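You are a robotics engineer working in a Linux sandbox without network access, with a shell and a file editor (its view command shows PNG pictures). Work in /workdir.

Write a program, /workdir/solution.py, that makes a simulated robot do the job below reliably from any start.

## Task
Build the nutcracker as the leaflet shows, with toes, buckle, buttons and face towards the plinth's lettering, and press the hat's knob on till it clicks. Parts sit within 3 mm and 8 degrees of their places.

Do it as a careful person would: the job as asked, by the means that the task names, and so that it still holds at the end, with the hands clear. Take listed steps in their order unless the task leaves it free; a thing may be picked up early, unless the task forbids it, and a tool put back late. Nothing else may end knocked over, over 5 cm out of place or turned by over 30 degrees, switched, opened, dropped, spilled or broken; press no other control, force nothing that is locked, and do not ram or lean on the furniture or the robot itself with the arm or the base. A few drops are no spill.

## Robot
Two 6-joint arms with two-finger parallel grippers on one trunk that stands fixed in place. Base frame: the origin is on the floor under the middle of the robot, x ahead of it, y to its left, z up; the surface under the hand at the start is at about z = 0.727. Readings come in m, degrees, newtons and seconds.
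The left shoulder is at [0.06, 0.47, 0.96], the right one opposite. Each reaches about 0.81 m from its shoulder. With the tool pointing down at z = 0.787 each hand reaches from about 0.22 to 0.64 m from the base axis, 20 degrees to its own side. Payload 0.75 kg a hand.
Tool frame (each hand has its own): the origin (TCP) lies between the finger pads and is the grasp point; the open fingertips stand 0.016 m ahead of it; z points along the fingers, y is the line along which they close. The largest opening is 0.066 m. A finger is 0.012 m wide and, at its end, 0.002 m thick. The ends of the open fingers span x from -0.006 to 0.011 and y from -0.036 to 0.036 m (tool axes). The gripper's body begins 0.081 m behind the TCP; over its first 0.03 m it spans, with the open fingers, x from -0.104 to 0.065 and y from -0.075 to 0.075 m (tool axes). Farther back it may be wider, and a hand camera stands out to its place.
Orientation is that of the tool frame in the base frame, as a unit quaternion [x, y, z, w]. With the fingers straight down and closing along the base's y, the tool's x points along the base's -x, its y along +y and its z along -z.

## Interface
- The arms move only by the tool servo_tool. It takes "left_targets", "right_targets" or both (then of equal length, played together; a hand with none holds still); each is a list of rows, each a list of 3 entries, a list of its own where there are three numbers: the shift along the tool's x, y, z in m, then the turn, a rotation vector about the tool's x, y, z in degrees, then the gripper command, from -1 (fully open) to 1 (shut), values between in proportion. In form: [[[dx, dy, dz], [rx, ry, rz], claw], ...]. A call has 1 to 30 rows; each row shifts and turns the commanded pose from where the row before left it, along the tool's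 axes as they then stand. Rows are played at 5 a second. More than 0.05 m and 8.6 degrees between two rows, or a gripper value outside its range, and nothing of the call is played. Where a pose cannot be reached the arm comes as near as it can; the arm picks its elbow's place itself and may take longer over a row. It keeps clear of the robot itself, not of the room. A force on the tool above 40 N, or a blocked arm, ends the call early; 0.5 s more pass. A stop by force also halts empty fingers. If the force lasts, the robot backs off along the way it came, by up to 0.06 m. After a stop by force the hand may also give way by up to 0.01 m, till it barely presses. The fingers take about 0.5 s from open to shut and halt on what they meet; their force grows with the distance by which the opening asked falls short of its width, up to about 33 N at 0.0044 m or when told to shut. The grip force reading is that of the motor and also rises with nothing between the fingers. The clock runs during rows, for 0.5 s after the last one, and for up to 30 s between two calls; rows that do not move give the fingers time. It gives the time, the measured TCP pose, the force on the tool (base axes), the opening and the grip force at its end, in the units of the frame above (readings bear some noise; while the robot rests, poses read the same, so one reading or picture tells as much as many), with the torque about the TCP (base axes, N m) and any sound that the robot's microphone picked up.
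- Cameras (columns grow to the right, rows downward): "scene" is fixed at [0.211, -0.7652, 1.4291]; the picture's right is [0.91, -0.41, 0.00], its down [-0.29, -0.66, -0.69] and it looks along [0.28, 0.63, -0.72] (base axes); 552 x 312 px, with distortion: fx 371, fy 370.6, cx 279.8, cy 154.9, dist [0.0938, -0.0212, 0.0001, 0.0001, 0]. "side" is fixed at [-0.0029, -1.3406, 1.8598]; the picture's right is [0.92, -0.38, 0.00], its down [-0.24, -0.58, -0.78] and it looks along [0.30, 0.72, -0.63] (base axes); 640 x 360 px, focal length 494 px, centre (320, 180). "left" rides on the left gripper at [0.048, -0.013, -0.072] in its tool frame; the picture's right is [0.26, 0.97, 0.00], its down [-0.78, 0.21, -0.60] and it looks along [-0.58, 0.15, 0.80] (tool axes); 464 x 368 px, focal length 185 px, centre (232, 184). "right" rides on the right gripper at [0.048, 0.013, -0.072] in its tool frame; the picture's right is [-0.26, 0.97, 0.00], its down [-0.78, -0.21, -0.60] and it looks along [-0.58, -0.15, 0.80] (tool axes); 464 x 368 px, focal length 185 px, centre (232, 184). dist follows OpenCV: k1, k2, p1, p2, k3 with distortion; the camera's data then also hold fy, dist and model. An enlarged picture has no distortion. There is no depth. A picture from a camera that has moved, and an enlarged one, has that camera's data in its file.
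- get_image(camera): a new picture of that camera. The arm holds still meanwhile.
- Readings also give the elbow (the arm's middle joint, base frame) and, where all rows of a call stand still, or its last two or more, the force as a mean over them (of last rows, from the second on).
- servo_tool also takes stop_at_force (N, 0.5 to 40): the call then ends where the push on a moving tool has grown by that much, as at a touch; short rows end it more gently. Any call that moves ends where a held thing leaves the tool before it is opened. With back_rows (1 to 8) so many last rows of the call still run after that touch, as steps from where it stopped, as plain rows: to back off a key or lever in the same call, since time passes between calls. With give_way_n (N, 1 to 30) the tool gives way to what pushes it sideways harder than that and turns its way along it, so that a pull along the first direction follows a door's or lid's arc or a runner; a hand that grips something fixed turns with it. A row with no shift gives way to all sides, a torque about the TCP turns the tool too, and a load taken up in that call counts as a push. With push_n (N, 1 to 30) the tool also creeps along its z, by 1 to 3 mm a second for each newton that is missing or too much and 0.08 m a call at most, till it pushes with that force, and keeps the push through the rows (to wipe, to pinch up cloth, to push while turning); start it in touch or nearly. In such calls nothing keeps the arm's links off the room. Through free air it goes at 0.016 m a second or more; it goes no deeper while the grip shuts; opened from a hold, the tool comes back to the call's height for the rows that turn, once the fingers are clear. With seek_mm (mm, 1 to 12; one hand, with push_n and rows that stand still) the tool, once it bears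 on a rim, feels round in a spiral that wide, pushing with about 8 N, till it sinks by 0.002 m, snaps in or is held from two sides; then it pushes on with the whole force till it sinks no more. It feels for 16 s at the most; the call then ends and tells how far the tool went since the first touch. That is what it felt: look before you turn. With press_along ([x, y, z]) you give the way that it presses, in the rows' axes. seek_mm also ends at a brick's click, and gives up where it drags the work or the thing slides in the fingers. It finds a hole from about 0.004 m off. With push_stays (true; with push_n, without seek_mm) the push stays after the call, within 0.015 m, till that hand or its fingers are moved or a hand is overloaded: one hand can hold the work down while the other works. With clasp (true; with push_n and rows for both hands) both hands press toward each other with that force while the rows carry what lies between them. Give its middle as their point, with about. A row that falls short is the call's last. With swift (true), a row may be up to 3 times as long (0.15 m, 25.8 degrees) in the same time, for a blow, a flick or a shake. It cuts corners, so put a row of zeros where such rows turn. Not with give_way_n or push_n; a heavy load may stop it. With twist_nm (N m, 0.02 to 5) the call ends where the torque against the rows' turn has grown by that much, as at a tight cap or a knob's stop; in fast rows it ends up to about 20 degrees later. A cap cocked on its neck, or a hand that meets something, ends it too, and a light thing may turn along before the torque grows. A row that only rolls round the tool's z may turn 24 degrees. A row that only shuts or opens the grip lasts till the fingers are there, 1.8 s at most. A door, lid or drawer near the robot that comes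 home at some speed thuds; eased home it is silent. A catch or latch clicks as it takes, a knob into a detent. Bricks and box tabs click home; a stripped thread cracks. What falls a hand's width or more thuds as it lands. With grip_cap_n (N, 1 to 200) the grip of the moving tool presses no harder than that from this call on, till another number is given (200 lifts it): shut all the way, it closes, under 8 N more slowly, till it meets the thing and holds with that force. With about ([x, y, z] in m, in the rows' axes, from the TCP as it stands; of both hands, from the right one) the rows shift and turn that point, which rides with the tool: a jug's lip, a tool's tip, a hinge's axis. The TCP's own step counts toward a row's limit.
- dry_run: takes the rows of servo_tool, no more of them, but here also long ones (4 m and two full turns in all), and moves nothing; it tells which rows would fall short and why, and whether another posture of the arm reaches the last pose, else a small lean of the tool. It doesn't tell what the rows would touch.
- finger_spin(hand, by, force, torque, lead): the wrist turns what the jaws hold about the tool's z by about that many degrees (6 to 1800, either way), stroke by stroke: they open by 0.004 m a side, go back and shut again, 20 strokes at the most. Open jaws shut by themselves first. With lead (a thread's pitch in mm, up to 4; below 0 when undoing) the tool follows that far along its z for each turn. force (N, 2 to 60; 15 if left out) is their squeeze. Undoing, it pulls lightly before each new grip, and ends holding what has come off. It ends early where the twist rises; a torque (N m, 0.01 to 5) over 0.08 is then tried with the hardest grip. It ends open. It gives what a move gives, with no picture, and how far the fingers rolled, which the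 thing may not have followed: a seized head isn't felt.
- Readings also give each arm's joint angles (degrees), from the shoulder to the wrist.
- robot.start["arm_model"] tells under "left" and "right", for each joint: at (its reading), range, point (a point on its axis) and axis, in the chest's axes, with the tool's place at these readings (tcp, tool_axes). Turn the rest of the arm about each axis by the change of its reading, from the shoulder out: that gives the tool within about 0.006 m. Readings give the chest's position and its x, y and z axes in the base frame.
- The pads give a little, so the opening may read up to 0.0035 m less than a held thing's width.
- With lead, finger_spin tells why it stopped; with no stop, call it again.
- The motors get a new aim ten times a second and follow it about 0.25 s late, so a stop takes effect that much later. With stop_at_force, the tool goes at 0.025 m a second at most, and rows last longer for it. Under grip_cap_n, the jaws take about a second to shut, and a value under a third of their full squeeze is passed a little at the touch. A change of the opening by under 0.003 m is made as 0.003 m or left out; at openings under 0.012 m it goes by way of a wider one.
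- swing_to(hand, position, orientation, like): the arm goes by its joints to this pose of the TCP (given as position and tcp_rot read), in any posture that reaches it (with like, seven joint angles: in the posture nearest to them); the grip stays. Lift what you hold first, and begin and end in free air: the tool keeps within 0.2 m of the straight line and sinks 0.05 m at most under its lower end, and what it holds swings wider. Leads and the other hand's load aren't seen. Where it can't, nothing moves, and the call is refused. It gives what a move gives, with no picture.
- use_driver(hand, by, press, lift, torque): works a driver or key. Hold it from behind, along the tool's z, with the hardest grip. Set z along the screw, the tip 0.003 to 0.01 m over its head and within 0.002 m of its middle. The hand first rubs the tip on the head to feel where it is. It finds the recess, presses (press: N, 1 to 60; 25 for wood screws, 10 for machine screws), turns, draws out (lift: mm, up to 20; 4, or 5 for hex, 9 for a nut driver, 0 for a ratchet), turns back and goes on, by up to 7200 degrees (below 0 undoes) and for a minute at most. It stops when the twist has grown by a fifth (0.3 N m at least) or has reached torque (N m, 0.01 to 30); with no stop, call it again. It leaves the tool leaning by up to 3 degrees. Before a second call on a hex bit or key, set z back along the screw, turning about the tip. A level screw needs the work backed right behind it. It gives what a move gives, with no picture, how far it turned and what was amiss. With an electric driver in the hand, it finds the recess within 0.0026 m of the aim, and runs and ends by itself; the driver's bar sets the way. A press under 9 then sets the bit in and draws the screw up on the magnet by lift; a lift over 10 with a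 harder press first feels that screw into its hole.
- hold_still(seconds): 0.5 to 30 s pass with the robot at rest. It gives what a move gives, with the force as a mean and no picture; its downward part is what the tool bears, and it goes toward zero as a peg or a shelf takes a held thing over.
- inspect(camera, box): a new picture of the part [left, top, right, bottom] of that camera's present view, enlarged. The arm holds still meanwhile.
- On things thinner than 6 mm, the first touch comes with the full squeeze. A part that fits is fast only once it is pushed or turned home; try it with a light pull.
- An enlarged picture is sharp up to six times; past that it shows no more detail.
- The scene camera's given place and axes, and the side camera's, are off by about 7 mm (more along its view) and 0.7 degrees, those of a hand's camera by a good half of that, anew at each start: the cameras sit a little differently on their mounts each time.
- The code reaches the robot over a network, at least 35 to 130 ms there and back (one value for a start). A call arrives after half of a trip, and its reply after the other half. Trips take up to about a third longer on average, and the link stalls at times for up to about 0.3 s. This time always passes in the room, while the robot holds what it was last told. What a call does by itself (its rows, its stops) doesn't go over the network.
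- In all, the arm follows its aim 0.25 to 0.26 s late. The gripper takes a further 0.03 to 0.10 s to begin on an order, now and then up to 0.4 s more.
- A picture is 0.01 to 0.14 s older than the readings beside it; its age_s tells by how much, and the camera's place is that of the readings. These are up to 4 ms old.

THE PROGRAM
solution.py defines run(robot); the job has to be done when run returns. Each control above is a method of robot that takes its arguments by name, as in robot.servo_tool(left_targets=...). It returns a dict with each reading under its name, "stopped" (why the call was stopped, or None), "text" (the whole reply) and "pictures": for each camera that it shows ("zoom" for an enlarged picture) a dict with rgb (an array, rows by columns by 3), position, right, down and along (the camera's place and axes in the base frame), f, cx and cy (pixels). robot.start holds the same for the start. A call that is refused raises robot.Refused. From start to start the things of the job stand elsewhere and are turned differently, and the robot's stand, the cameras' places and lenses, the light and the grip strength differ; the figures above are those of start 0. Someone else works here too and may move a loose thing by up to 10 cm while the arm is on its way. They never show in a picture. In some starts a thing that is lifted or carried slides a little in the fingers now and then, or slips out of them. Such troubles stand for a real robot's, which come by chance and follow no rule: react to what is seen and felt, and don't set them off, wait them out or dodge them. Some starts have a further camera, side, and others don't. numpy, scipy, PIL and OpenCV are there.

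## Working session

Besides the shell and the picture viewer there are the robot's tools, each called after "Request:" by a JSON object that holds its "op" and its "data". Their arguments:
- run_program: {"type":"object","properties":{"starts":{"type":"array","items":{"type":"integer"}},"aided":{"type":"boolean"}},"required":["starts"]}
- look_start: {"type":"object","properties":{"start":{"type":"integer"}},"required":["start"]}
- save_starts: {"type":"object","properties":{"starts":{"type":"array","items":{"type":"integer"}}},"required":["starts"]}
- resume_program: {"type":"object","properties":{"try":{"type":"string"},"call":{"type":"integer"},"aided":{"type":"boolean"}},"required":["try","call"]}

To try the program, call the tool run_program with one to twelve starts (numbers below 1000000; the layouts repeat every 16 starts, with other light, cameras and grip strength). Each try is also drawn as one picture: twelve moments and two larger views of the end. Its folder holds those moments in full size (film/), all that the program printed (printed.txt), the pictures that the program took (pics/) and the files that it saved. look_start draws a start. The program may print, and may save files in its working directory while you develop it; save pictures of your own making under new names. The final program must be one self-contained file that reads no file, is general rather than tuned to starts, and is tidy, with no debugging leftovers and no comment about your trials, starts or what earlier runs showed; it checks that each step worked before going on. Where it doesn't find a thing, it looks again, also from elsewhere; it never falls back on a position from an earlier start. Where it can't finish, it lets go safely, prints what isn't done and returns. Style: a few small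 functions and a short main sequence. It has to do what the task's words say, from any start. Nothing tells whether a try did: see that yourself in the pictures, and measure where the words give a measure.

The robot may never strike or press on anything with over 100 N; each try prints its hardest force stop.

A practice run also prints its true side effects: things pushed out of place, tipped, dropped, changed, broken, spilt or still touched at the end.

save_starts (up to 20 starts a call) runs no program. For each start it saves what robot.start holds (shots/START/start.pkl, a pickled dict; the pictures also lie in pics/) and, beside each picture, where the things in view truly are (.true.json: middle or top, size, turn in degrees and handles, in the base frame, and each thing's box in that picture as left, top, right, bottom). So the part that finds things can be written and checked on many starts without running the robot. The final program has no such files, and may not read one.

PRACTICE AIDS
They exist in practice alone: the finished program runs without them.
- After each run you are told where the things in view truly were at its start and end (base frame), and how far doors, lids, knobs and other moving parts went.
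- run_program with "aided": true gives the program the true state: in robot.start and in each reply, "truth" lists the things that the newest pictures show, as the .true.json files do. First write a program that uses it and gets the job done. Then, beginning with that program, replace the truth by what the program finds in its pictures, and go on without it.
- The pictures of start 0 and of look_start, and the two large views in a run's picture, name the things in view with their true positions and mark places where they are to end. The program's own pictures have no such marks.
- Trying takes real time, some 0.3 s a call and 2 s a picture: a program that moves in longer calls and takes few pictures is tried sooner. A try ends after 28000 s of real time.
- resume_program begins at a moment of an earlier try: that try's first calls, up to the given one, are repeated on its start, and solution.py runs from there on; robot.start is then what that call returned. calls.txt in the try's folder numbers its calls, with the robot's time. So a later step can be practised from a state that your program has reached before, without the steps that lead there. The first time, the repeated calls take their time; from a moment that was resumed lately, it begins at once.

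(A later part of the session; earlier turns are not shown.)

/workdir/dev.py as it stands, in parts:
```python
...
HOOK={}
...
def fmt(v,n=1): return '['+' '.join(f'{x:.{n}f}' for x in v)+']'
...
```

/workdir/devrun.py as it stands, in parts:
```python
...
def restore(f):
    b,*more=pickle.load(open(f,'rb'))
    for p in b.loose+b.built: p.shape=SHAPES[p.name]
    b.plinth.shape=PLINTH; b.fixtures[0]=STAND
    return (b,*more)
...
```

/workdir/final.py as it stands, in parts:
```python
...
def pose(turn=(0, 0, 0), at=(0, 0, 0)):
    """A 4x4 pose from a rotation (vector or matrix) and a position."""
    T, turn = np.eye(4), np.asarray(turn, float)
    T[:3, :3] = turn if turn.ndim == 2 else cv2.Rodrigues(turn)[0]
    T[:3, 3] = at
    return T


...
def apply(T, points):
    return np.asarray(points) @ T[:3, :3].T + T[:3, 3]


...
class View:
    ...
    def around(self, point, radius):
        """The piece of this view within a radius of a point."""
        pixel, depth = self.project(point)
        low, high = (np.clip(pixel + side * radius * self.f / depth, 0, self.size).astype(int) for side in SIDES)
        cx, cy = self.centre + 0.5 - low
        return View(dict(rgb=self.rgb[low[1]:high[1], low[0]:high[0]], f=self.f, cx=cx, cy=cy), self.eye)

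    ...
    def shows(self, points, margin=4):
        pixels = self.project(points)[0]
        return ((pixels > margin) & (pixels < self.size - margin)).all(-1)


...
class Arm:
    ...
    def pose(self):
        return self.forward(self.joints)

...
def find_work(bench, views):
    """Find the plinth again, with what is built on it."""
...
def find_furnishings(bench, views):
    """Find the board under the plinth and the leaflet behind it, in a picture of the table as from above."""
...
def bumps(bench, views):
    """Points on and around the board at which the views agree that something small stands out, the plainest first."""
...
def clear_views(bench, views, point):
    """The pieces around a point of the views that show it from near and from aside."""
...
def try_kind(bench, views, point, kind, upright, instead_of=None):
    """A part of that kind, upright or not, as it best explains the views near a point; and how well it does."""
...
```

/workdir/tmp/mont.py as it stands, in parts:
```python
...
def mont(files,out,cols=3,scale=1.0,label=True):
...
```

Request:
{"op": "run_program", "data": {"starts": [178,193,196,198,199,201,202,203], "aided": true}}

```text
start 178: the program ran to its end; ended at 2388 s after 1407 calls; force stops 0; side effects: none; picture: runs/035_start178/film.png
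truly, at the start (base frame, m): green plinth middle [0.492, 0.085, 0.802], turned -1.0 degrees; black boot middle [0.425, 0.37, 0.76], turned -121.0 degrees; white leg middle [0.485, 0.276, 0.759], turned -97.0 degrees; black boot middle [0.284, 0.11, 0.738], turned -100.0 degrees; white leg middle [0.358, 0.208, 0.759], turned -107.0 degrees; belted coat skirt middle [0.634, 0.454, 0.752], turned 21.0 degrees; red chest middle [0.572, -0.097, 0.773], turned 108.0 degrees; red arm middle [0.29, -0.224, 0.766], turned 25.0 degrees; red arm middle [0.522, -0.254, 0.766], turned 115.0 degrees; painted head middle [0.471, -0.084, 0.765], turned 15.0 degrees; tall black hat middle [0.302, -0.017, 0.764], turned 160.0 degrees; blue drum middle [0.563, 0.47, 0.745], turned 161.0 degrees; gold hat knob middle [0.359, -0.068, 0.747], turned 174.0 degrees; grey project board middle [0.467, 0.127, 0.733], turned -97.0 degrees
truly, at the end (base frame, m): green plinth middle [0.492, 0.084, 0.802], turned -2.0 degrees; black boot middle [0.506, 0.086, 0.79], turned -2.0 degrees; white leg middle [0.507, 0.094, 0.831], turned -140.0 degrees; black boot middle [0.478, 0.087, 0.79], turned -2.0 degrees; white leg middle [0.478, 0.095, 0.831], turned -15.0 degrees; belted coat skirt middle [0.493, 0.094, 0.868], turned -2.0 degrees; red chest middle [0.493, 0.094, 0.908], turned -4.0 degrees; red arm middle [0.532, 0.091, 0.907], turned -20.0 degrees; red arm middle [0.454, 0.097, 0.907], turned 81.0 degrees; painted head middle [0.493, 0.091, 0.956], turned -4.0 degrees; tall black hat middle [0.493, 0.095, 0.997], turned -135.0 degrees; blue drum middle [0.546, 0.058, 0.779], turned 21.0 degrees; gold hat knob middle [0.493, 0.095, 1.025], turned -167.0 degrees

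start 193: the program ran to its end; ended at 2190 s after 1256 calls; force stops 0; side effects: none; picture: runs/035_start193/film.png
truly, at the start (base frame, m): green plinth middle [0.377, 0.173, 0.797], turned -173.0 degrees; black boot middle [0.285, 0.336, 0.755], turned -72.0 degrees; white leg middle [0.404, 0.291, 0.754], turned -84.0 degrees; black boot middle [0.556, 0.219, 0.755], turned -38.0 degrees; white leg middle [0.261, 0.254, 0.754], turned -129.0 degrees; belted coat skirt middle [0.516, 0.292, 0.752], turned -60.0 degrees; red chest middle [0.562, -0.027, 0.768], turned 83.0 degrees; red arm middle [0.503, -0.191, 0.761], turned -121.0 degrees; red arm middle [0.427, -0.246, 0.761], turned -158.0 degrees; painted head middle [0.419, -0.066, 0.76], turned 93.0 degrees; tall black hat middle [0.312, 0.028, 0.759], turned -48.0 degrees; blue drum middle [0.442, 0.502, 0.74], turned 103.0 degrees; gold hat knob middle [0.542, 0.118, 0.742], turned 167.0 degrees; grey project board middle [0.418, 0.142, 0.728], turned -84.0 degrees
truly, at the end (base frame, m): green plinth middle [0.432, 0.136, 0.797], turned -175.0 degrees; black boot middle [0.418, 0.132, 0.785], turned -175.0 degrees; white leg middle [0.447, 0.127, 0.826], turned 76.0 degrees; black boot middle [0.446, 0.135, 0.785], turned -172.0 degrees; white leg middle [0.419, 0.125, 0.826], turned 113.0 degrees; belted coat skirt middle [0.433, 0.126, 0.863], turned -175.0 degrees; red chest middle [0.433, 0.126, 0.903], turned -175.0 degrees; red arm middle [0.472, 0.129, 0.902], turned -127.0 degrees; red arm middle [0.394, 0.123, 0.902], turned -102.0 degrees; painted head middle [0.433, 0.129, 0.951], turned -175.0 degrees; tall black hat middle [0.433, 0.126, 0.991],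 turned -83.0 degrees; blue drum middle [0.375, 0.156, 0.774], turned -82.0 degrees; gold hat knob middle [0.433, 0.126, 1.02], turned 175.0 degrees

start 196: the program ran to its end; ended at 1680 s after 1052 calls; force stops 0; side effects: none; picture: runs/035_start196/film.png
truly, at the start (base frame, m): green plinth middle [0.393, 0.0, 0.798], turned 3.0 degrees; black boot middle [0.277, 0.145, 0.756], turned 130.0 degrees; white leg middle [0.377, 0.155, 0.755], turned 170.0 degrees; black boot middle [0.232, 0.254, 0.756], turned -166.0 degrees; white leg middle [0.561, -0.053, 0.755], turned 159.0 degrees; belted coat skirt middle [0.427, 0.218, 0.753], turned -82.0 degrees; red chest middle [0.573, -0.175, 0.769], turned -87.0 degrees; red arm middle [0.44, -0.362, 0.762], turned 8.0 degrees; red arm middle [0.614, -0.329, 0.762], turned -135.0 degrees; painted head middle [0.456, -0.181, 0.761], turned 88.0 degrees; tall black hat middle [0.529, 0.035, 0.76], turned 30.0 degrees; blue drum middle [0.306, 0.292, 0.753], turned -133.0 degrees; gold hat knob middle [0.399, -0.21, 0.747], turned -82.0 degrees; grey project board middle [0.413, 0.014, 0.729], turned -82.0 degrees
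truly, at the end (base frame, m): green plinth middle [0.395, -0.003, 0.798], turned 3.0 degrees; black boot middle [0.381, -0.001, 0.786], turned 2.0 degrees; white leg middle [0.38, 0.006, 0.827], turned 107.0 degrees; black boot middle [0.409, 0.001, 0.786], turned 3.0 degrees; white leg middle [0.409, 0.008, 0.827], turned 132.0 degrees; belted coat skirt middle [0.394, 0.007, 0.864], turned 4.0 degrees; red chest middle [0.394, 0.007, 0.904], turned 4.0 degrees; red arm middle [0.356, 0.004, 0.903], turned 141.0 degrees; red arm middle [0.433, 0.01, 0.903], turned -131.0 degrees; painted head middle [0.394, 0.004, 0.952], turned 4.0 degrees; tall black hat middle [0.394, 0.007, 0.993], turned 44.0 degrees; blue drum middle [0.451, -0.024, 0.775], turned 19.0 degrees; gold hat knob middle [0.394, 0.007, 1.021], turned -136.0 degrees

start 198: the program ran to its end; ended at 1872 s after 1119 calls; force stops 0; side effects: none; picture: runs/035_start198/film.png
truly, at the start (base frame, m): green plinth middle [0.433, -0.021, 0.795], turned -93.0 degrees; black boot middle [0.345, -0.159, 0.753], turned 76.0 degrees; white leg middle [0.441, 0.129, 0.752], turned -93.0 degrees; black boot middle [0.626, 0.167, 0.731], turned 80.0 degrees; white leg middle [0.332, 0.213, 0.752], turned -145.0 degrees; belted coat skirt middle [0.526, 0.161, 0.75], turned -103.0 degrees; red chest middle [0.533, -0.195, 0.766], turned -102.0 degrees; red arm middle [0.299, -0.353, 0.759], turned 119.0 degrees; red arm middle [0.344, -0.402, 0.759], turned 24.0 degrees; painted head middle [0.291, 0.021, 0.758], turned -18.0 degrees; tall black hat middle [0.309, -0.089, 0.757], turned 121.0 degrees; blue drum middle [0.566, 0.293, 0.75], turned 98.0 degrees; gold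 hat knob middle [0.48, -0.198, 0.74], turned -51.0 degrees; grey project board middle [0.433, -0.021, 0.726], turned -93.0 degrees
truly, at the end (base frame, m): green plinth middle [0.435, -0.022, 0.795], turned -93.0 degrees; black boot middle [0.438, -0.007, 0.783], turned -93.0 degrees; white leg middle [0.446, -0.008, 0.824], turned -53.0 degrees; black boot middle [0.437, -0.035, 0.783], turned -93.0 degrees; white leg middle [0.444, -0.036, 0.824], turned 83.0 degrees; belted coat skirt middle [0.445, -0.022, 0.861], turned -93.0 degrees; red chest middle [0.445, -0.022, 0.901], turned -94.0 degrees; red arm middle [0.448, 0.017, 0.9], turned -145.0 degrees; red arm middle [0.442, -0.061, 0.9], turned -40.0 degrees; painted head middle [0.441, -0.022, 0.949], turned -94.0 degrees; tall black hat middle [0.445, -0.022, 0.989], turned 47.0 degrees; blue drum middle [0.408, -0.076, 0.772], turned 124.0 degrees; gold hat knob middle [0.445, -0.022, 1.018], turned 167.0 degrees

start 199: the program ran to its end; ended at 2067 s after 1207 calls; force stops 1, the hardest at 44 N; side effects: none; picture: runs/035_start199/film.png
truly, at the start (base frame, m): green plinth middle [0.417, 0.037, 0.814], turned 14.0 degrees; black boot middle [0.391, 0.28, 0.772], turned -77.0 degrees; white leg middle [0.475, 0.172, 0.771], turned -103.0 degrees; black boot middle [0.642, 0.253, 0.772], turned -119.0 degrees; white leg middle [0.563, 0.157, 0.771], turned -30.0 degrees; belted coat skirt middle [0.553, 0.219, 0.769], turned -173.0 degrees; red chest middle [0.508, -0.15, 0.785], turned -37.0 degrees; red arm middle [0.319, -0.349, 0.778], turned 117.0 degrees; red arm middle [0.516, -0.35, 0.778], turned 32.0 degrees; painted head middle [0.379, 0.182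, 0.777], turned 177.0 degrees; tall black hat middle [0.268, -0.157, 0.776], turned 25.0 degrees; blue drum middle [0.577, 0.357, 0.757], turned -31.0 degrees; gold hat knob middle [0.311, -0.08, 0.759], turned 135.0 degrees; grey project board middle [0.44, 0.026, 0.745], turned -103.0 degrees
truly, at the end (base frame, m): green plinth middle [0.419, 0.036, 0.814], turned 13.0 degrees; black boot middle [0.405, 0.035, 0.802], turned 14.0 degrees; white leg middle [0.431, 0.049, 0.843], turned -99.0 degrees; black boot middle [0.432, 0.041, 0.802], turned 14.0 degrees; white leg middle [0.403, 0.042, 0.843], turned -27.0 degrees; belted coat skirt middle [0.417, 0.045, 0.88], turned 13.0 degrees; red chest middle [0.417, 0.045, 0.92], turned 13.0 degrees; red arm middle [0.379, 0.036, 0.919], turned -139.0 degrees; red arm middle [0.455, 0.054, 0.919], turned 126.0 degrees; painted head middle [0.418, 0.042, 0.968], turned 14.0 degrees; tall black hat middle [0.417, 0.045, 1.009], turned -8.0 degrees; blue drum middle [0.478, 0.024, 0.791], turned -68.0 degrees; gold hat knob middle [0.417, 0.045, 1.037], turned -95.0 degrees

start 201: the program ran to its end; ended at 1880 s after 1179 calls; force stops 0; side effects: none; picture: runs/035_start201/film.png
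truly, at the start (base frame, m): green plinth middle [0.422, 0.022, 0.801], turned -82.0 degrees; black boot middle [0.555, 0.034, 0.759], turned -135.0 degrees; white leg middle [0.401, 0.171, 0.758], turned -82.0 degrees; black boot middle [0.295, 0.148, 0.759], turned 4.0 degrees; white leg middle [0.311, 0.204, 0.758], turned 138.0 degrees; belted coat skirt middle [0.289, 0.028, 0.756], turned 4.0 degrees; red chest middle [0.559, -0.171, 0.772], turned 85.0 degrees; red arm middle [0.358, -0.363, 0.765], turned -61.0 degrees; red arm middle [0.442, -0.377, 0.765], turned -113.0 degrees; painted head middle [0.462, -0.149, 0.764], turned -41.0 degrees; tall black hat middle [0.373, -0.153, 0.763], turned 72.0 degrees; blue drum middle [0.469, 0.356, 0.756], turned 19.0 degrees; gold hat knob middle [0.363, -0.097, 0.746], turned 121.0 degrees; grey project board middle [0.422, 0.022, 0.732], turned -82.0 degrees
truly, at the end (base frame, m): green plinth middle [0.423, 0.022, 0.801], turned -82.0 degrees; black boot middle [0.423, 0.036, 0.789], turned -82.0 degrees; white leg middle [0.43, 0.037, 0.83], turned -29.0 degrees; black boot middle [0.427, 0.008, 0.789], turned -84.0 degrees; white leg middle [0.435, 0.009, 0.83], turned -48.0 degrees; belted coat skirt middle [0.433, 0.023, 0.868], turned -82.0 degrees; red chest middle [0.433, 0.024, 0.908], turned -82.0 degrees; red arm middle [0.427, 0.062, 0.906], turned 78.0 degrees; red arm middle [0.438, -0.015, 0.906], turned 175.0 degrees; painted head middle [0.43, 0.024, 0.955], turned -82.0 degrees; tall black hat middle [0.433, 0.024, 0.996], turned 140.0 degrees; blue drum middle [0.406, -0.037, 0.778], turned -29.0 degrees; gold hat knob middle [0.433, 0.024, 1.024], turned -109.0 degrees

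start 202: the program ran to its end; ended at 2093 s after 1249 calls; force stops 0; side effects: none; picture: runs/035_start202/film.png
truly, at the start (base frame, m): green plinth middle [0.511, -0.048, 0.796], turned -38.0 degrees; black boot middle [0.353, -0.055, 0.755], turned -8.0 degrees; white leg middle [0.485, 0.097, 0.754], turned 111.0 degrees; black boot middle [0.299, 0.238, 0.755], turned -120.0 degrees; white leg middle [0.344, -0.141, 0.754], turned 113.0 degrees; belted coat skirt middle [0.564, 0.139, 0.751], turned -58.0 degrees; red chest middle [0.592, -0.218, 0.767], turned -82.0 degrees; red arm middle [0.572, -0.395, 0.761], turned 72.0 degrees; red arm middle [0.461, -0.331, 0.765], turned -82.0 degrees; painted head middle [0.47, -0.237, 0.76], turned 111.0 degrees; tall black hat middle [0.383, -0.282, 0.758], turned 45.0 degrees; blue drum middle [0.412, 0.215, 0.752], turned -73.0 degrees; gold hat knob middle [0.543, -0.19, 0.742], turned 77.0 degrees; grey project board middle [0.478, -0.041, 0.728], turned -82.0 degrees
truly, at the end (base frame, m): green plinth middle [0.51, -0.043, 0.796], turned -38.0 degrees; black boot middle [0.5, -0.032, 0.785], turned -39.0 degrees; white leg middle [0.505, -0.027, 0.826], turned 70.0 degrees; black boot middle [0.523, -0.05, 0.785], turned -37.0 degrees; white leg middle [0.527, -0.044, 0.826], turned 143.0 degrees; belted coat skirt middle [0.516, -0.035, 0.863], turned -38.0 degrees; red chest middle [0.516, -0.035, 0.903], turned -37.0 degrees; red arm middle [0.547, -0.059, 0.902], turned 54.0 degrees; red arm middle [0.485, -0.011, 0.902], turned -119.0 degrees; painted head middle [0.514, -0.038, 0.951], turned -38.0 degrees; tall black hat middle [0.516, -0.035, 0.991], turned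 172.0 degrees; blue drum middle [0.538, -0.096, 0.774], turned 139.0 degrees; gold hat knob middle [0.516, -0.035, 1.019], turned -55.0 degrees

start 203: the program ran to its end; ended at 1888 s after 1163 calls; force stops 0; side effects: none; picture: runs/035_start203/film.png
truly, at the start (base frame, m): green plinth middle [0.428, 0.029, 0.806], turned -64.0 degrees; black boot middle [0.565, 0.058, 0.765], turned 171.0 degrees; white leg middle [0.453, 0.173, 0.764], turned -153.0 degrees; black boot middle [0.333, 0.171, 0.765], turned 143.0 degrees; white leg middle [0.552, 0.148, 0.764], turned 80.0 degrees; belted coat skirt middle [0.586, 0.292, 0.761], turned 108.0 degrees; red chest middle [0.596, -0.079, 0.777], turned -6.0 degrees; red arm middle [0.385, -0.327, 0.771], turned 11.0 degrees; red arm middle [0.529, -0.341, 0.771], turned 9.0 degrees; painted head middle [0.572, -0.191, 0.77], turned -4.0 degrees; tall black hat middle [0.435, -0.162, 0.769], turned -123.0 degrees; blue drum middle [0.423, 0.322, 0.762], turned -100.0 degrees; gold hat knob middle [0.316, -0.033, 0.752], turned 6.0 degrees; grey project board middle [0.445, 0.035, 0.738], turned -88.0 degrees
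truly, at the end (base frame, m): green plinth middle [0.429, 0.027, 0.806], turned -64.0 degrees; black boot middle [0.426, 0.041, 0.795], turned -64.0 degrees; white leg middle [0.432, 0.044, 0.836], turned -133.0 degrees; black boot middle [0.438, 0.016, 0.795], turned -65.0 degrees; white leg middle [0.444, 0.019, 0.836], turned 43.0 degrees; belted coat skirt middle [0.438, 0.032, 0.873], turned -65.0 degrees; red chest middle [0.438, 0.032, 0.913], turned -64.0 degrees; red arm middle [0.422, 0.067, 0.912], turned 97.0 degrees; red arm middle [0.455, -0.003, 0.912], turned 105.0 degrees; painted head middle [0.435, 0.031, 0.961], turned -64.0 degrees; tall black hat middle [0.438, 0.033, 1.001], turned -57.0 degrees; blue drum middle [0.43, -0.033, 0.784], turned -34.0 degrees; gold hat knob middle [0.438, 0.033, 1.029], turned -157.0 degrees
```

```bash
cd /workdir && ./py tmp/audit.py 035; cat redo.py; cat tmp/raw.py
```

```text
178 | 5r:boot13(5mm2d) ; Trouble: the boot is no longer in its place. ; 9r:boot14(7mm1d) ; Trouble: the boot is no longer in its place. ; leg:stir3 ; arm:stir2 ; 99r:drum27(0mm1d) ; drum:settle[ 0.3  0.7 -0.4] ; OK ; c1404
193 | OK ; c1253
196 | boot:settle[0.7 0.6 0. ] ; leg:settle[-0.1 -0.2  0. ] ; OK ; c1049
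198 | boot:L110fs(10.9)>boot:L40fs(4.9)>boot:R30(1.1) ; leg:stir2 ; head:settle[-0.4 -0.7 -1. ] ; OK ; c1116
199 | 2e:leg30(40mm179d) ; votes [0.00 -0.15] ; votes [0.00 -0.32] ; Trouble: the right arm was stopped: stopped in row 2 (right hand): the force on the tool passed its limit at 44 N (the readings are from after the stop); the commanded pose is now the measured one. ; 71s:head65/32(0mm0d) ; 88r:drum31(0mm2d) ; SITS drum [-1.3 -1.6 0.5 2.0] ; OK ; c1204
201 | 1e:drum4(15mm12d) ; boot:settle[-0.4  0.1 -1.7] ; 6s:boot52/62(1mm10d) ; 37r:chest31(1mm1d) ; 38r:chest27(1mm0d) ; 39h:chest28(0mm0d) ; OK ; c1176
202 | 2e:hat27(1mm0d) ; 7e:leg24(5mm21d) ; 19s:boot52/53(4mm1d) ; 34s:leg56/54(5mm1d) ; leg:stir3 ; chest:settle[1.3 0.2 1.6] ; OK ; c1246
203 | SITS boot [0.2 0.2 0.3 7.0] ; boot:stir2 ; boot:tries2 ; chest:settle[0.8 0.4 2.1] ; OK ; c1160
"""redo(f): replay a saved observation with the present code"""
from devrun import *
def redo(f,shift=None,pic=None):
    b,what,views,bodies,before=restore(f); out=[]
    for p,T in zip(bodies,before): p.pose=T
    for v in views: v.eye.pose=v.eye.expected
    if shift is not None: bodies[0].pose=moved(bodies[0].pose,shift)
    V=iter(views); E=iter(views); Shot.close_up=lambda *a:next(V); b.shoot=b.face=lambda *a,**k:next(E).eye; b.travel=lambda *a:0; arm=views[0].eye.arm
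    HOOK['observe']=lambda w,vs,sc,bs,bf,seen:out.extend([seen,[kin.diff(T,p.pose) for T,p in zip(before,bs)],[p.pose for p in bs],altof(bs[0]) if w=='examine' else 0,pic is not None and pic.extend(draw(v,bodies=bs,scene=sc) for v in vs)])
    try:
        if what=='examine': locate(b,bodies[0],views)
        elif what=='resting': see_resting(b,arm,bodies[0],.012)
        elif what=='sight': sight(b,arm,*bodies)
        else: HOOK['observe'](what,views,b.scene(),bodies,before,[track(b,arm,bodies[0],views)])
    except Trouble: pass
    return (what,[p.name for p in bodies],*out[:4],b)
def files(*specs):
    for s in specs:
        r,_,n=s.partition(':')
        for d in sorted(glob.glob(f'/workdir/runs/{r}*')): yield from ([f'{d}/obs{int(k):03d}.pkl' for k in n.split(',')] if n else sorted(glob.glob(d+'/obs*.pkl')))
if __name__=='__main__':
    pic=[]
    for f in files(*sys.argv[1:]):
        w,names,seen,d,T,alt,b=redo(f,pic=pic); print(f[14:-4],w,*[f'{n}:{s:.2f}{fmt(x)}' for n,s,x in zip(names,seen,d)],f'alt{alt:.2f}'*bool(alt),'rel'+fmt(kin.diff(np.eye(4),inv(T[1])@T[0])) if w=='sight' else '')
    mont(pic[:16],'/workdir/tmp/o.jpg',4,.75)
"""raw.py cols scale crop RUN:n[:tiles] ... -> tmp/o.jpg (pictures without marks, cropped round the first body)"""
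from devrun import *
cols,size,r=int(sys.argv[1]),int(sys.argv[2]),float(sys.argv[3]); T=[]
for a in sys.argv[4:]:
    run,n,*w=a.split(':'); b,what,views,bodies,before=restore(glob.glob(f'/workdir/runs/{run}*')[0]+f'/obs{int(n):03d}.pkl')
    for k,v in enumerate(views):
        if not w or str(k) in w[0]:
            p,d=v.project(bodies[0].middle); s=size/(2*r*MM*v.f/d); M=np.array([[s,0,size/2-s*p[0]],[0,s,size/2-s*p[1]]])
            t=cv2.warpAffine(np.uint8(255*(v.rgb/255)**float(os.environ.get("G",1))),M,(size,size),flags=cv2.INTER_CUBIC)[...,::-1].copy(); [cv2.circle(t,tuple(int(x) for x in (M@[*q,1])*16),12,(0,255,0) if k>.3 else (255,0,255),-1,cv2.LINE_AA,4) for o in (outlines_of([v],bodies[:1],b.scene(),.0005) if "O" in os.environ else []) for q,k in zip(v.project(apply(o.body.pose,o.points))[0],o.match(1.0)[1])]; cv2.putText(t,f'{run[-2:]}:{n}:{k}',(5,18),0,0.55,(0,255,255),2); T.append(t)
T+=[T[0]*0]*(-len(T)%cols); cv2.imwrite('/workdir/tmp/o.jpg',np.vstack([np.hstack(T[i:i+cols]) for i in range(0,len(T),cols)]))
```

```bash
cd /workdir && O=1 ./py tmp/raw.py 4 400 40 035_start178:4 035_start178:5 035_start178:9 035_start178:99 035_start201:38; head -30 runs/035_start178/log.txt | cut -c1-200; grep -n -B22 -A8 "was stopped" runs/035_start199/log.txt | cut -c1-200
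```

```text
calibrated 0.0 18 of 18 sup [0.70 0.81] [1.8 0.2 -1.1 -3.7 -1.5 1.2][-2.4 -0.1 -0.7 0.5 0.2 -0.2] [-1.1 -0.1 -0.2 1.5 1.7 -0.2][2.4 0.1 0.7 0.1 0.3 -0.2] t 139.7
work 0.629 [0.0 0.0 -0.2]
survey head71 skirt66(t23) arm63 boot63 leg60 chest60 knob58(t91) arm57 hat50 leg50 drum49 boot36(t89) cpu 72
obs1 examine leg:0.66 [-0.6 -0.2 0.7 0.4 0.2 0.0] alt [0.00]
other 0.522 0.456
other 0.522 0.459
obs2 examine drum:0.52 [1.5 0.6 0.8 0.1 -1.3 -0.2] alt [0.00]
other 0.4 0.054
other 0.4 0.374
obs3 examine boot:0.40 [-1.2 -0.6 0.4 -0.6 -0.8 -0.9] alt [0.54]
== 0 boot call 146 pics 56 t 292 cpu 77 wall 362
other 0.392 0.074
other 0.392 0.363
obs4 examine boot:0.39 [0.4 0.1 -0.5 1.8 0.1 -0.0] alt [0.80]
plan boot:L90fs(6.1) rest
obs5 resting boot:0.13 [5.4 0.3 -0.8 0.1 2.0 0.5] 
Trouble: the boot is no longer in its place.
work 0.626 [-0.1 0.2 -0.1]
survey skirt66(t23) boot66 head66 leg66 arm63 chest61 knob58(t88) arm58 leg57 hat52 drum47 boot37(t88) cpu 143
other 0.5 0.476
other 0.5 0.474
obs6 examine drum:0.50 [1.0 0.8 -0.1 0.1 -1.4 -0.1] alt [0.00]
other 0.373 0.103
other 0.373 0.361
obs7 examine boot:0.37 [-1.1 -0.3 -1.1 2.8 0.3 -1.4] alt [0.56]
== 0 boot call 256 pics 103 t 529 cpu 147 wall 592
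other 0.474 0.101
other 0.474 0.455
obs8 examine boot:0.47 [-0.5 0.5 1.4 -4.7 -1.8 0.6] alt [0.38]
plan boot:L90fs(5.9) rest
105-  near [0.3 -0.1 55.0 0.0 -0.1 0.0] F [-0 0 3]
106-  down [0.0 0.2 49.6 0.0 -0.1 -0.1] F [1 -0 2]
107-  down [-0.4 0.5 44.2 0.0 -0.1 -0.1] F [0 -1 2]
108-  down [0.0 0.1 38.3 0.1 0.0 -0.3] F [1 0 2]
109-  down [-0.2 0.6 33.0 0.0 -0.1 -0.2] F [0 -1 2]
110-  down [-0.1 0.6 27.7 0.0 -0.1 -0.1] F [0 -1 3]
111-  down [0.3 0.0 22.2 0.0 -0.1 -0.2] F [0 1 2]
112-  down [-0.2 0.7 16.3 0.2 0.0 -0.2] F [1 -1 2]
113-  down [0.2 -0.1 10.7 0.0 0.0 -0.2] F [1 -0 2]
114-  down [0.0 0.1 5.6 -0.0 -0.1 -0.1] F [0 -0 2]
115-  down [0.0 0.3 0.1 0.0 0.0 -0.1] F [-0 0 4]
116-obs28 sight leg:0.60 [-0.4 -0.2 -0.1 0.1 0.2 -0.0] plinth:0.56 [-0.1 0.2 0.0 0.1 0.1 -0.0] 
117-SITS leg [-0.2 0.1 0.0 0.1]
118-== 3 leg call 453 pics 120 t 826 cpu 133 wall 957
119-other 0.354 0.024
120-other 0.354 0.256
121-obs29 examine leg:0.35 [0.7 2.3 1.2 7.7 -2.5 -1.4] alt [0.96]
122-ring 0.90 32 0.001
123-votes [0.00 -0.32]
124-plan leg:R70s(5.9) home
125-obs30 resting leg:0.40 [1.7 -0.7 0.3 -0.2 -0.0 4.1] 
126-obs31 resting leg:0.36 [0.1 -0.2 0.2 -0.1 0.0 -0.4] 
127:Trouble: the right arm was stopped: stopped in row 2 (right hand): the force on the tool passed its limit at 44 N (the readings are from after the stop); the commanded pose is now the measured one
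128-work 0.627 [0.4 -0.2 0.4]
129-survey arm68 arm62 chest60 leg58 knob57(t91) hat54 drum50 skirt48 head40 cpu 182
130-obs32 examine drum:0.56 [-0.2 0.9 -0.4 -0.3 0.4 0.0] alt [0.00]
131-obs33 examine skirt:0.58 [-0.3 0.2 -0.5 -0.7 0.2 -0.1] alt [0.82]
132-obs34 examine head:0.54 [-0.2 1.4 0.5 0.6 0.0 1.9] alt [0.00]
133-== 3 leg call 584 pics 171 t 1091 cpu 186 wall 1199
134-obs35 examine leg:0.64 [-0.6 0.3 0.0 0.3 0.4 0.0] alt [0.00]
135-plan leg:L20(0.7) home
```

View /workdir/tmp/o.jpg

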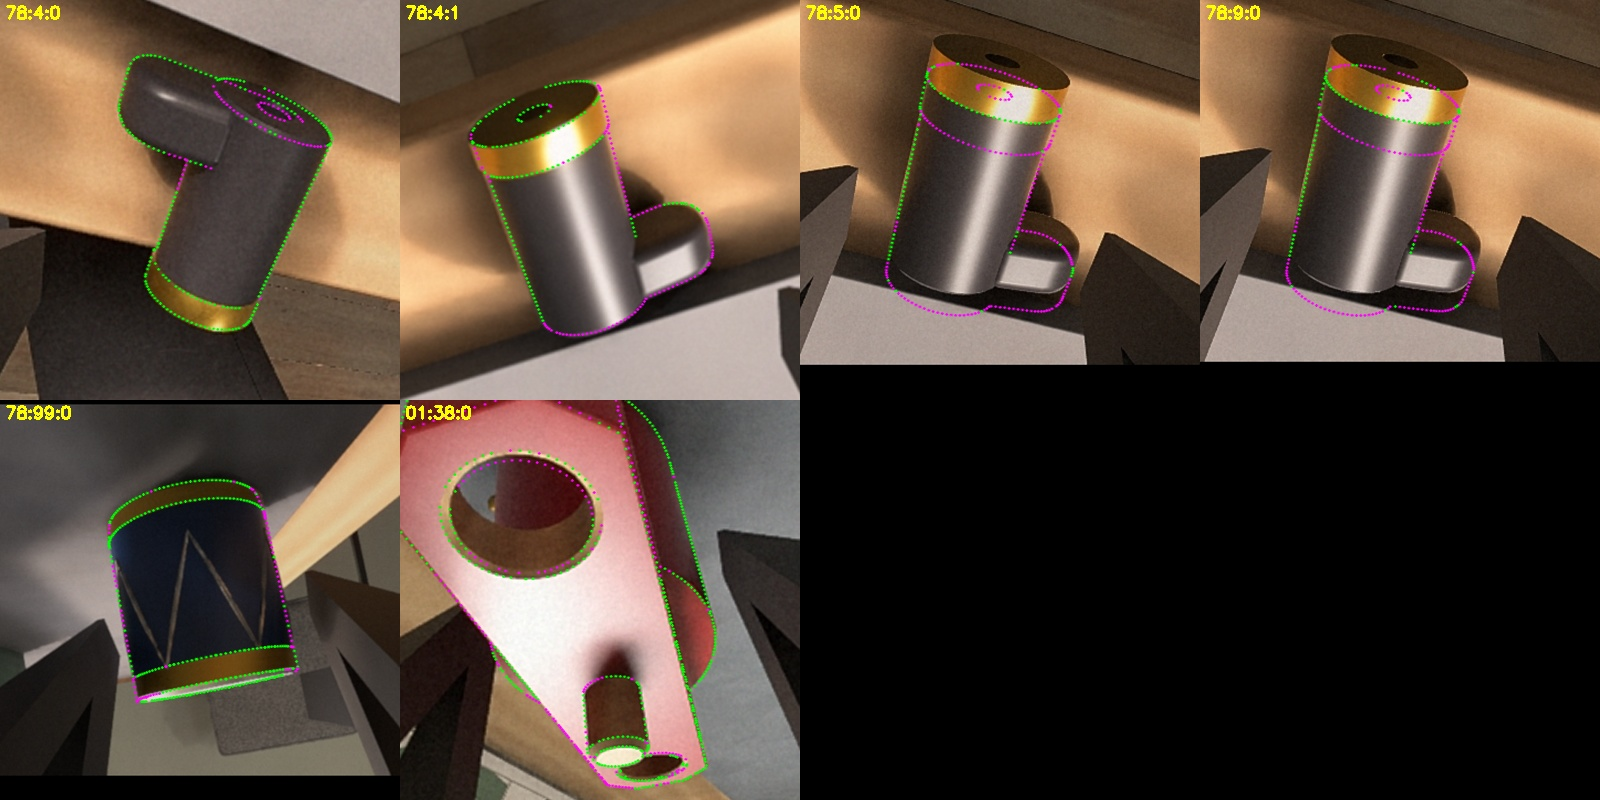

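```bash
cd /workdir && head -16 runs/035_start199/log.txt | cut -c1-200; cat tmp/tr.py; ./py tmp/tr.py 035_start199 leg 1 36
```

```text
calibrated 0.0 18 of 19 sup [0.61 0.81] [-0.0 -0.3 -0.2 -1.2 2.0 0.9][-0.3 0.5 0.4 0.3 0.3 0.0] [-0.1 -0.2 -0.3 1.6 0.2 -2.0][0.3 -0.5 -0.4 0.2 0.4 -0.0] t 153.8
work 0.61 [0.4 -0.0 0.2]
survey boot76 chest74 arm65 arm62 leg60 knob55(t90) hat52 skirt52 drum49 leg44(t102) boot43 head35 cpu 102
obs1 examine drum:0.56 [-1.2 1.0 0.6 -0.8 0.3 -0.0] alt [0.00]
other 0.304 0.015
other 0.304 0.033
obs2 examine leg:0.30 [-11.4 -37.5 -9.7 26.9 32.4 -174.0] alt [0.81]
ring 0.90 14 0.002
ring 0.41 10 0.001
votes [0.00 -0.15]
obs3 examine boot:0.57 [-2.1 -1.6 0.6 -0.9 0.6 -0.8] alt [0.44]
obs4 examine head:0.54 [-0.8 -1.3 0.0 -0.1 0.3 1.9] alt [0.00]
== 0 boot call 174 pics 63 t 395 cpu 110 wall 467
obs5 examine boot:0.75 [-0.3 -1.5 0.3 -1.8 -0.5 -2.3] alt [0.37]
plan boot:L20(0.7) home
obs6 resting boot:0.71 [-0.2 0.4 0.2 -0.2 -0.1 0.5] 
"""tr.py RUN name obsfrom obsto : truth of a thing at these observations"""
import pickle,sys,glob
d=glob.glob(f'/workdir/runs/{sys.argv[1]}*')[0]; L,T=pickle.load(open(d+'/lag.pkl','rb')); last=None
for n,c,t in T:
    if int(sys.argv[3])<=n<=int(sys.argv[4]):
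        x=[(x['centre'],x['yaw'],x['tilt']) for x in t if sys.argv[2] in x['name']]
        if x and x!=last: print(n,c,*x); last=x
1 6 ([0.475, 0.172, 0.771], -103.0, 0) ([0.563, 0.157, 0.771], -30.0, 0)
26 420 ([0.475, 0.172, 0.771], -103.0, 0) ([0.403, 0.043, 0.916], -26.0, 0)
27 426 ([0.475, 0.172, 0.771], -103.0, 0) ([0.402, 0.042, 0.906], -26.0, 0)
28 450 ([0.475, 0.172, 0.771], -103.0, 0) ([0.402, 0.043, 0.843], -26.0, 0)
```

```bash
cd /workdir && O=1 ./py tmp/raw.py 3 450 70 035_start199:2 035_start199:29 035_start199:30 035_start199:31 && cat > tmp/q.py <<'E'
from devrun import *
for n in (2,29,30,31):
    b,what,views,bodies,before=restore(f'runs/035_start199/obs{n:03d}.pkl'); p=bodies[0]
    print(n,fmt(apply(before[0],p.shape.middle),3),fmt(before[0][:3,2],2),fmt(p.middle,3),fmt(p.pose[:3,2],2),b.board.pose[2,3],fmt(b.plinth.middle,3))
E
./py tmp/q.py
```

```text
2 [0.233 -0.240 0.745] [-0.30 -0.93 -0.21] [0.233 -0.240 0.744] [0.28 0.93 0.22] 0.7513045215891521 [0.415 0.041 0.814]
29 [0.233 -0.240 0.744] [0.28 0.93 0.22] [0.234 -0.239 0.748] [0.29 0.89 0.36] 0.7513045215891521 [0.415 0.041 0.814]
30 [0.234 -0.239 0.748] [0.29 0.89 0.36] [0.235 -0.239 0.748] [0.23 0.91 0.36] 0.7513045215891521 [0.415 0.041 0.814]
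31 [0.235 -0.239 0.748] [0.23 0.91 0.36] [0.235 -0.239 0.748] [0.23 0.91 0.35] 0.7513045215891521 [0.415 0.041 0.814]
```

View /workdir/tmp/o.jpg

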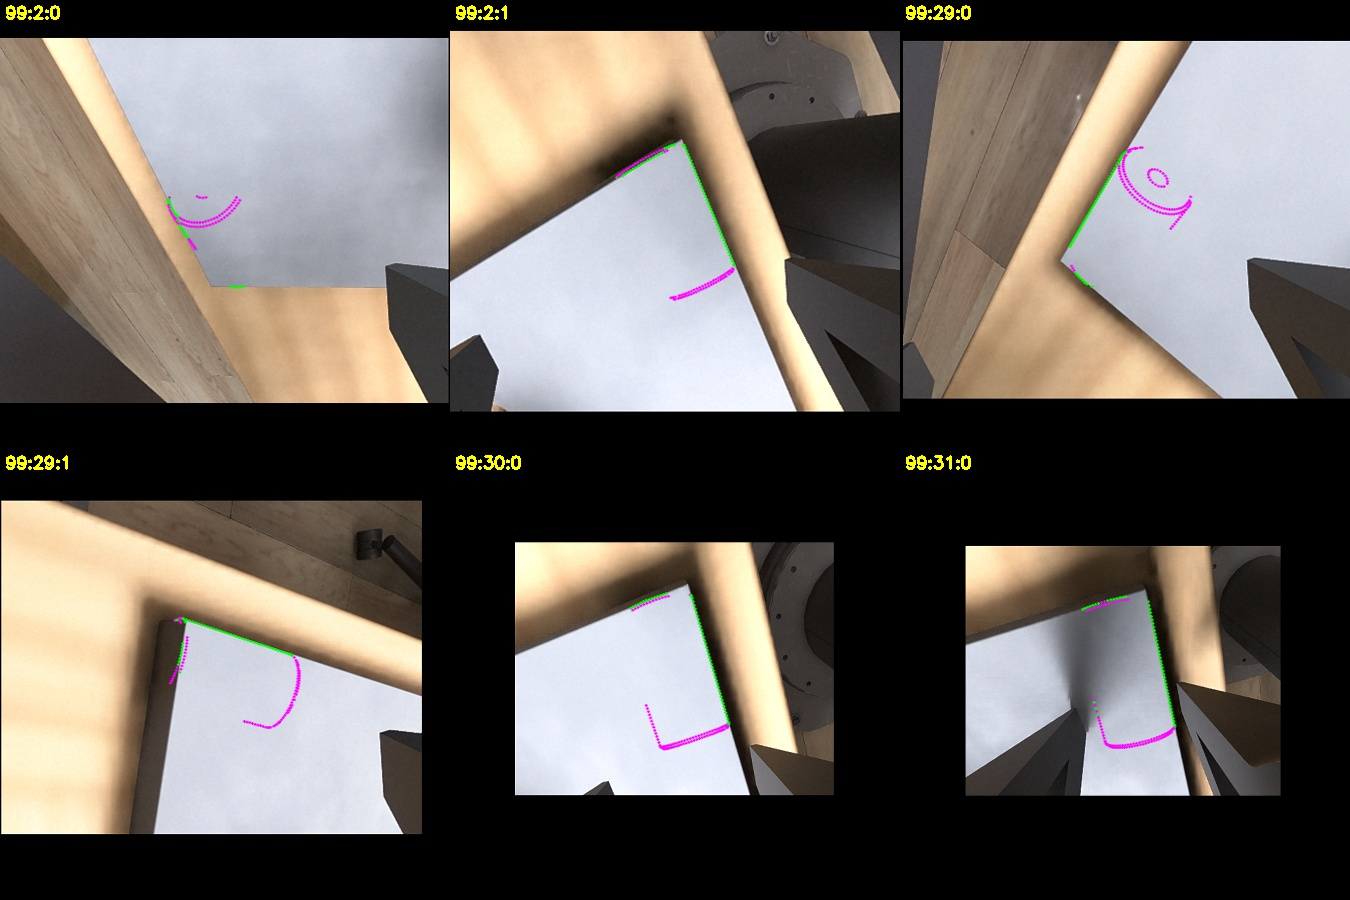

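```bash
cd /workdir && cat tmp/s2.py; O=1 ./py tmp/raw.py 4 400 50 035_start202:2 035_start202:7 035_start201:1; head -24 runs/035_start202/log.txt | grep -v other | cut -c1-150;  head -12 runs/035_start201/log.txt | grep -v other| cut -c1-150; cat runs/03[1235]*/log.txt | grep examine | sed 's/.*examine \([a-z]*\):\([0-9.]*\).*/\1 \2/' | ./py -c "
import sys,collections,numpy as np
D=collections.defaultdict(list)
for l in sys.stdin: k,v=l.split(); D[k].append(round(float(v)*100))
for k,v in D.items(): print(k,len(v),sorted(v)[:10],np.median(v))"
```

```text
"""s2.py [-p kind] RUN.. : replay saved surveys against the truth"""
from devrun import *
A=sys.argv[1:]; show=A[1].split(',') if A[0]=='-p' else []; A=A[2:] if show else A; pics=[]
for d in sorted(sum((glob.glob(f'runs/{a}*') for a in A),[])):
    _,TR=pickle.load(open(d+'/lag.pkl','rb'))
    for f in sorted(glob.glob(d+'/survey*.pkl'),key=lambda f:int(f.split('survey')[1][:-4]))[:int(os.environ.get('N',1))]:
        call=int(f.split('survey')[1][:-4]); b,V=restore(f); F=[]; HOOK['survey']=lambda b,v,found:F.extend(found); HOOK['work']=lambda *a:0; t0=time.process_time(); b.refuted=[]; find_work(b,V); find_furnishings(b,V); find_parts(b,V,[]); R={p:r for r,p in F}
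        tr={}
        for _,c,T in TR:
            if call-130<c<=call:
                for k in SHAPES:
                    x=[t for t in T if t['name'].endswith(k)]
                    if len(x)>=len(tr.get(k,[])): tr[k]=x
        tr=[(k,t) for k in tr for t in tr[k] if min([norm(t['centre']-q.middle) for q in b.built if q.name==k]+[1])>.015]; out=[]
        for k,t in tr:
            m=[p for p in b.loose if p.name==k and norm(p.middle-t['centre'])<.018]
            if not m: out.append(f"MISS:{k}{fmt(t['centre'][:2],2)}best{max([r for r,p in F if p.name==k and norm(p.middle-t['centre'])<.018]+[0]):.2f}")
            elif abs(np.degrees(np.arccos(m[0].pose[2,2]))-t['tilt'])>20: out.append(f'TILT:{k}{R[m[0]]*100:.0f}')
            elif R[m[0]]<.45 or k=='head': out.append(f'{k}{R[m[0]]*100:.0f}')
        false=sorted([(r,p) for r,p in F if all(norm(p.middle-t['centre'])>.035 for k,t in tr)],key=lambda x:-x[0])
        print(d[5:],call,*out,'| false',*[f'{p.name}{r*100:.0f}'+'!'*(p in b.loose) for r,p in false[:3]],f'cpu{time.process_time()-t0:.0f}',flush=True)
        for k in show:
            for x in [p.middle for p in b.loose if p.name==k and R[p]<.55]+[np.array(t['centre']) for kk,t in tr if kk==k and not any(p.name==k and norm(p.middle-t['centre'])<.018 for p in b.loose)]:
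                pics+=[cv2.resize(draw(v,scale=2,bodies=b.loose,scene=b.scene()),(300,300)) for v in clear_views(b,V,np.r_[x[:2],b.board.pose[2,3]+.006])]
if pics: mont(pics[:18],'/workdir/tmp/o.jpg',3 if len(pics)<10 else 6,1 if len(pics)<10 else .75)
calibrated 0.0 18 of 19 sup [0.77 0.81] [-0.5 -0.3 -0.4 2.1 2.4 -4.9][0.3 1.3 0.8 0.1 0.3 0.1] [-0.1 0.5 -0.1 0.1 2.3 -1.6][-0.3 -1.3 -0.8 0.1 -0.5 -0
work 0.563 [0.2 0.2 -0.2]
survey boot73 boot67 arm65 leg62 chest56 knob53(t89) skirt51 arm48 hat47 drum46 head44(t179) leg32(t89) cpu 71
obs1 examine arm:0.76 [-0.5 1.1 0.8 0.6 0.1 0.0] alt [0.00]
obs2 examine hat:0.27 [0.2 0.0 1.1 0.3 -0.2 0.0] alt [0.00]
obs3 examine drum:0.56 [-0.3 -1.5 0.5 -0.8 -0.3 -0.0] alt [0.00]
obs4 examine head:0.49 [-0.9 -0.7 0.1 -1.2 0.9 120.2] alt [0.80]
obs5 examine head:0.51 [1.0 -0.0 -42.4 -168.6 -62.9 -0.7] alt [1.00]
obs6 examine head:0.51 [-0.6 0.1 0.2 -0.0 0.1 -0.0] alt [0.00]
obs7 examine leg:0.24 [4.2 1.0 -2.8 2.2 -20.4 -1.8] alt [0.89]
work 0.586 [-0.1 -0.2 0.1]
survey arm100 drum100 head100 boot73 boot67 arm65 leg62 leg61 chest56 knob53(t89) skirt51 hat47 cpu 108
calibrated 0.0 18 of 18 sup [0.77 0.84] [0.4 0.2 0.2 -0.8 -1.5 -0.6][-1.5 1.7 1.0 0.2 -0.3 -0.1] [-1.1 0.1 -0.5 3.5 1.3 -2.8][1.5 -1.7 -1.0 0.2 0.1 -0
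work 0.658 [-0.1 0.0 -0.3]
survey chest75 boot70 skirt69 hat63 boot62 head62 leg60 leg59 arm58 arm58 knob53(t89) drum37 cpu 43
obs1 examine drum:0.04 [-4.6 -4.4 -13.5 -12.4 0.5 -0.1] alt [0.00]
work 0.613 [0.1 -0.3 0.4]
survey chest75 boot70 skirt69 hat63 boot62 head62 leg60 leg59 arm58 arm58 knob53(t89) drum43 cpu 52
obs2 examine drum:0.61 [0.6 0.8 1.1 -0.0 -0.7 -0.0] alt [0.00]
== 0 boot call 205 pics 94 t 372 cpu 54 wall 368
obs3 examine boot:0.61 [-0.3 -0.4 0.1 -0.2 0.5 -0.4] alt [0.49]
plan boot:L50s(2.3) home
boot 159 [37, 39, 39, 40, 41, 41, 42, 42, 43, 43] 55.0
leg 95 [8, 13, 24, 30, 35, 38, 50, 51, 52, 53] 64.0
skirt 87 [38, 44, 48, 49, 50, 50, 51, 52, 52, 52] 61.0
chest 90 [41, 47, 48, 50, 50, 52, 52, 52, 53, 53] 62.0
arm 67 [54, 55, 56, 57, 59, 59, 60, 61, 61, 61] 66.0
head 107 [4, 28, 29, 33, 35, 36, 37, 38, 38, 38] 57.0
hat 34 [3, 27, 29, 56, 57, 57, 58, 60, 60, 62] 64.0
knob 44 [18, 20, 21, 48, 53, 57, 58, 59, 60, 60] 64.0
drum 48 [2, 4, 49, 49, 50, 52, 54, 54, 55, 55] 58.0
```

View /workdir/tmp/o.jpg

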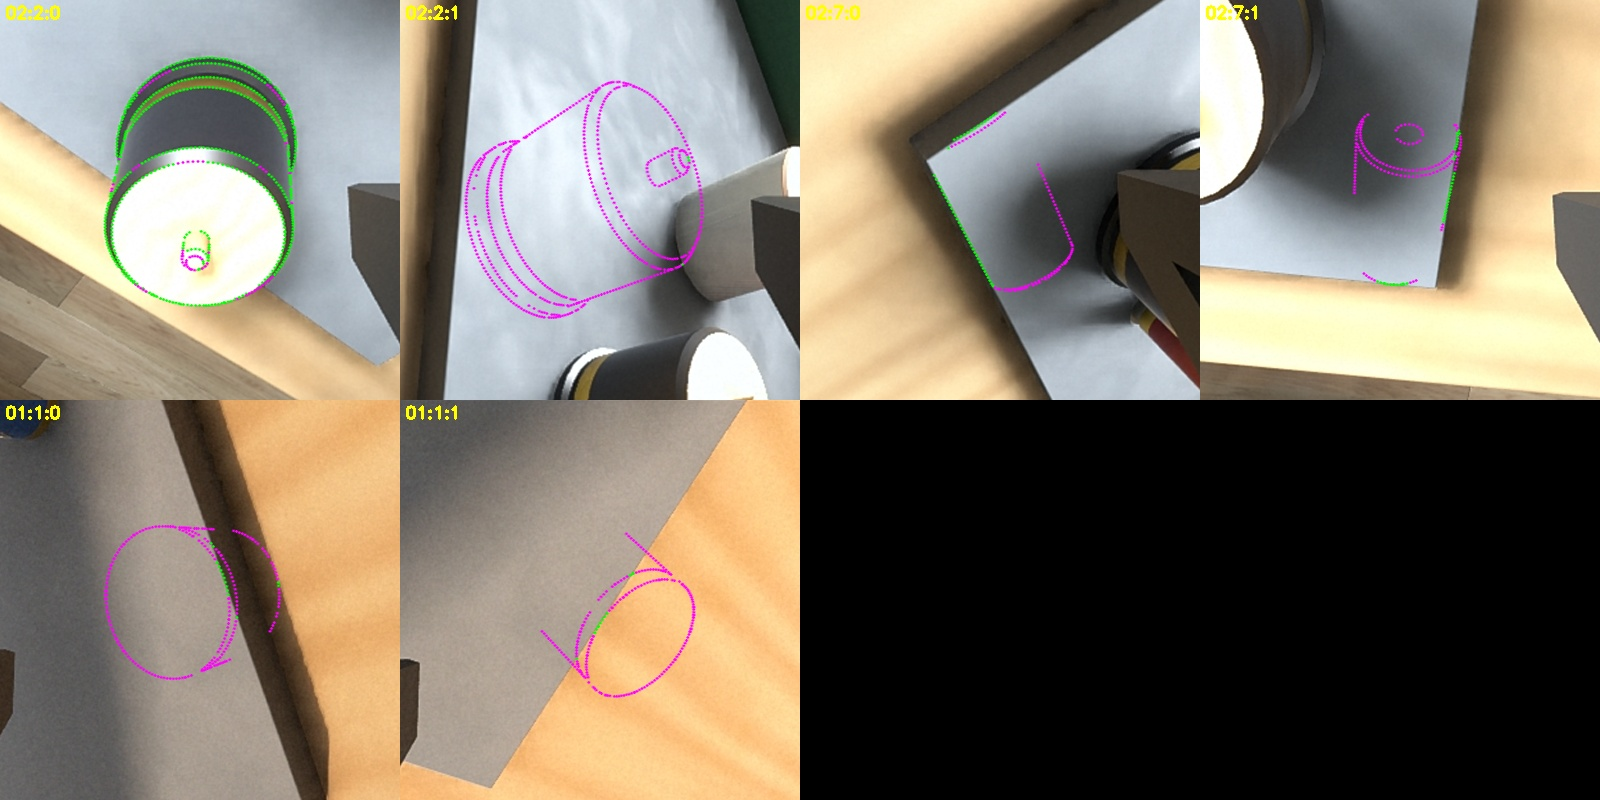

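```bash
cd /workdir && (./py tmp/s2.py 035_start199 035_start201 & ./py tmp/s2.py 035_start202; wait); ./py tmp/tr.py 035_start201 drum 1 3; ./py tmp/tr.py 035_start202 leg 1 8
```

```text
035_start202 131 MISS:leg[0.34 -0.14]best0.00 TILT:head44 | false leg32! leg23 leg23 cpu54
035_start199 113 boot43 MISS:leg[0.47 0.17]best0.07 head35 | false leg44! knob19 head19 cpu87
035_start201 115 head62 drum37 | false knob29 knob15 knob15 cpu29
1 6 ([0.469, 0.356, 0.756], 19.0, 0)
1 119 ([0.396, 0.312, 0.756], 22.0, 0)
1 6 ([0.485, 0.097, 0.754], 111.0, 0) ([0.344, -0.141, 0.754], 113.0, 0)
```

```bash
cd /workdir && cat > tmp/q.py <<'E'
from devrun import *
pics=[]; HOOK['work']=HOOK['furnishings']=lambda *a:0; S=[]; HOOK['bump']=S.append
for f,x in (('runs/035_start199/survey113.pkl',(.475,.172)),('runs/035_start202/survey131.pkl',(.344,-.141)),(sorted(glob.glob('runs/032_start144/survey*.pkl'))[0],(.396,-.197))):
    b,V=restore(f); find_work(b,V); find_furnishings(b,V); B=bumps(b,V); p=np.r_[x,b.board.pose[2,3]+.006]; d=norm(B-p,axis=1); print(len(B),d.argmin(),d.min())
    l=apply(inv(b.board.pose),p)/MM; m=np.uint8(np.clip(S[-1]*80,0,255))[...,None].repeat(3,2); cv2.circle(m,(int((l[1]+240)/4),int((l[0]+520)/4)),8,(255,0,0)); pics.append(cv2.resize(m,(150,300))[75:225] if 0 else cv2.resize(m,(170,300)))
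    its=[v for v in V if v.shows(p)]; its=(its*3)[:8]
    pics+=[np.pad(cv2.resize(v.around(p+.015*Z,.06).rgb,(170,170),interpolation=cv2.INTER_CUBIC),((0,130),(0,0),(0,0))) for v in its]
    print(try_kind(b,clear_views(b,V,p),p,'leg' if '035' in f else 'head',True)[0],try_kind(b,clear_views(b,V,B[d.argmin()]),B[d.argmin()],'leg' if '035' in f else 'head',True)[0])
mont(pics,'tmp/o.jpg',9,1)
E
./py tmp/q.py
```

```text
45 13 0.008258770449255898
0.5673738348872042 0.06615783474156312
45 11 0.020213715043572982
0.49528445836476465 0.0943796092487434
45 19 0.01173077897298252
0.13346155350607172 0.07615971144765145
```

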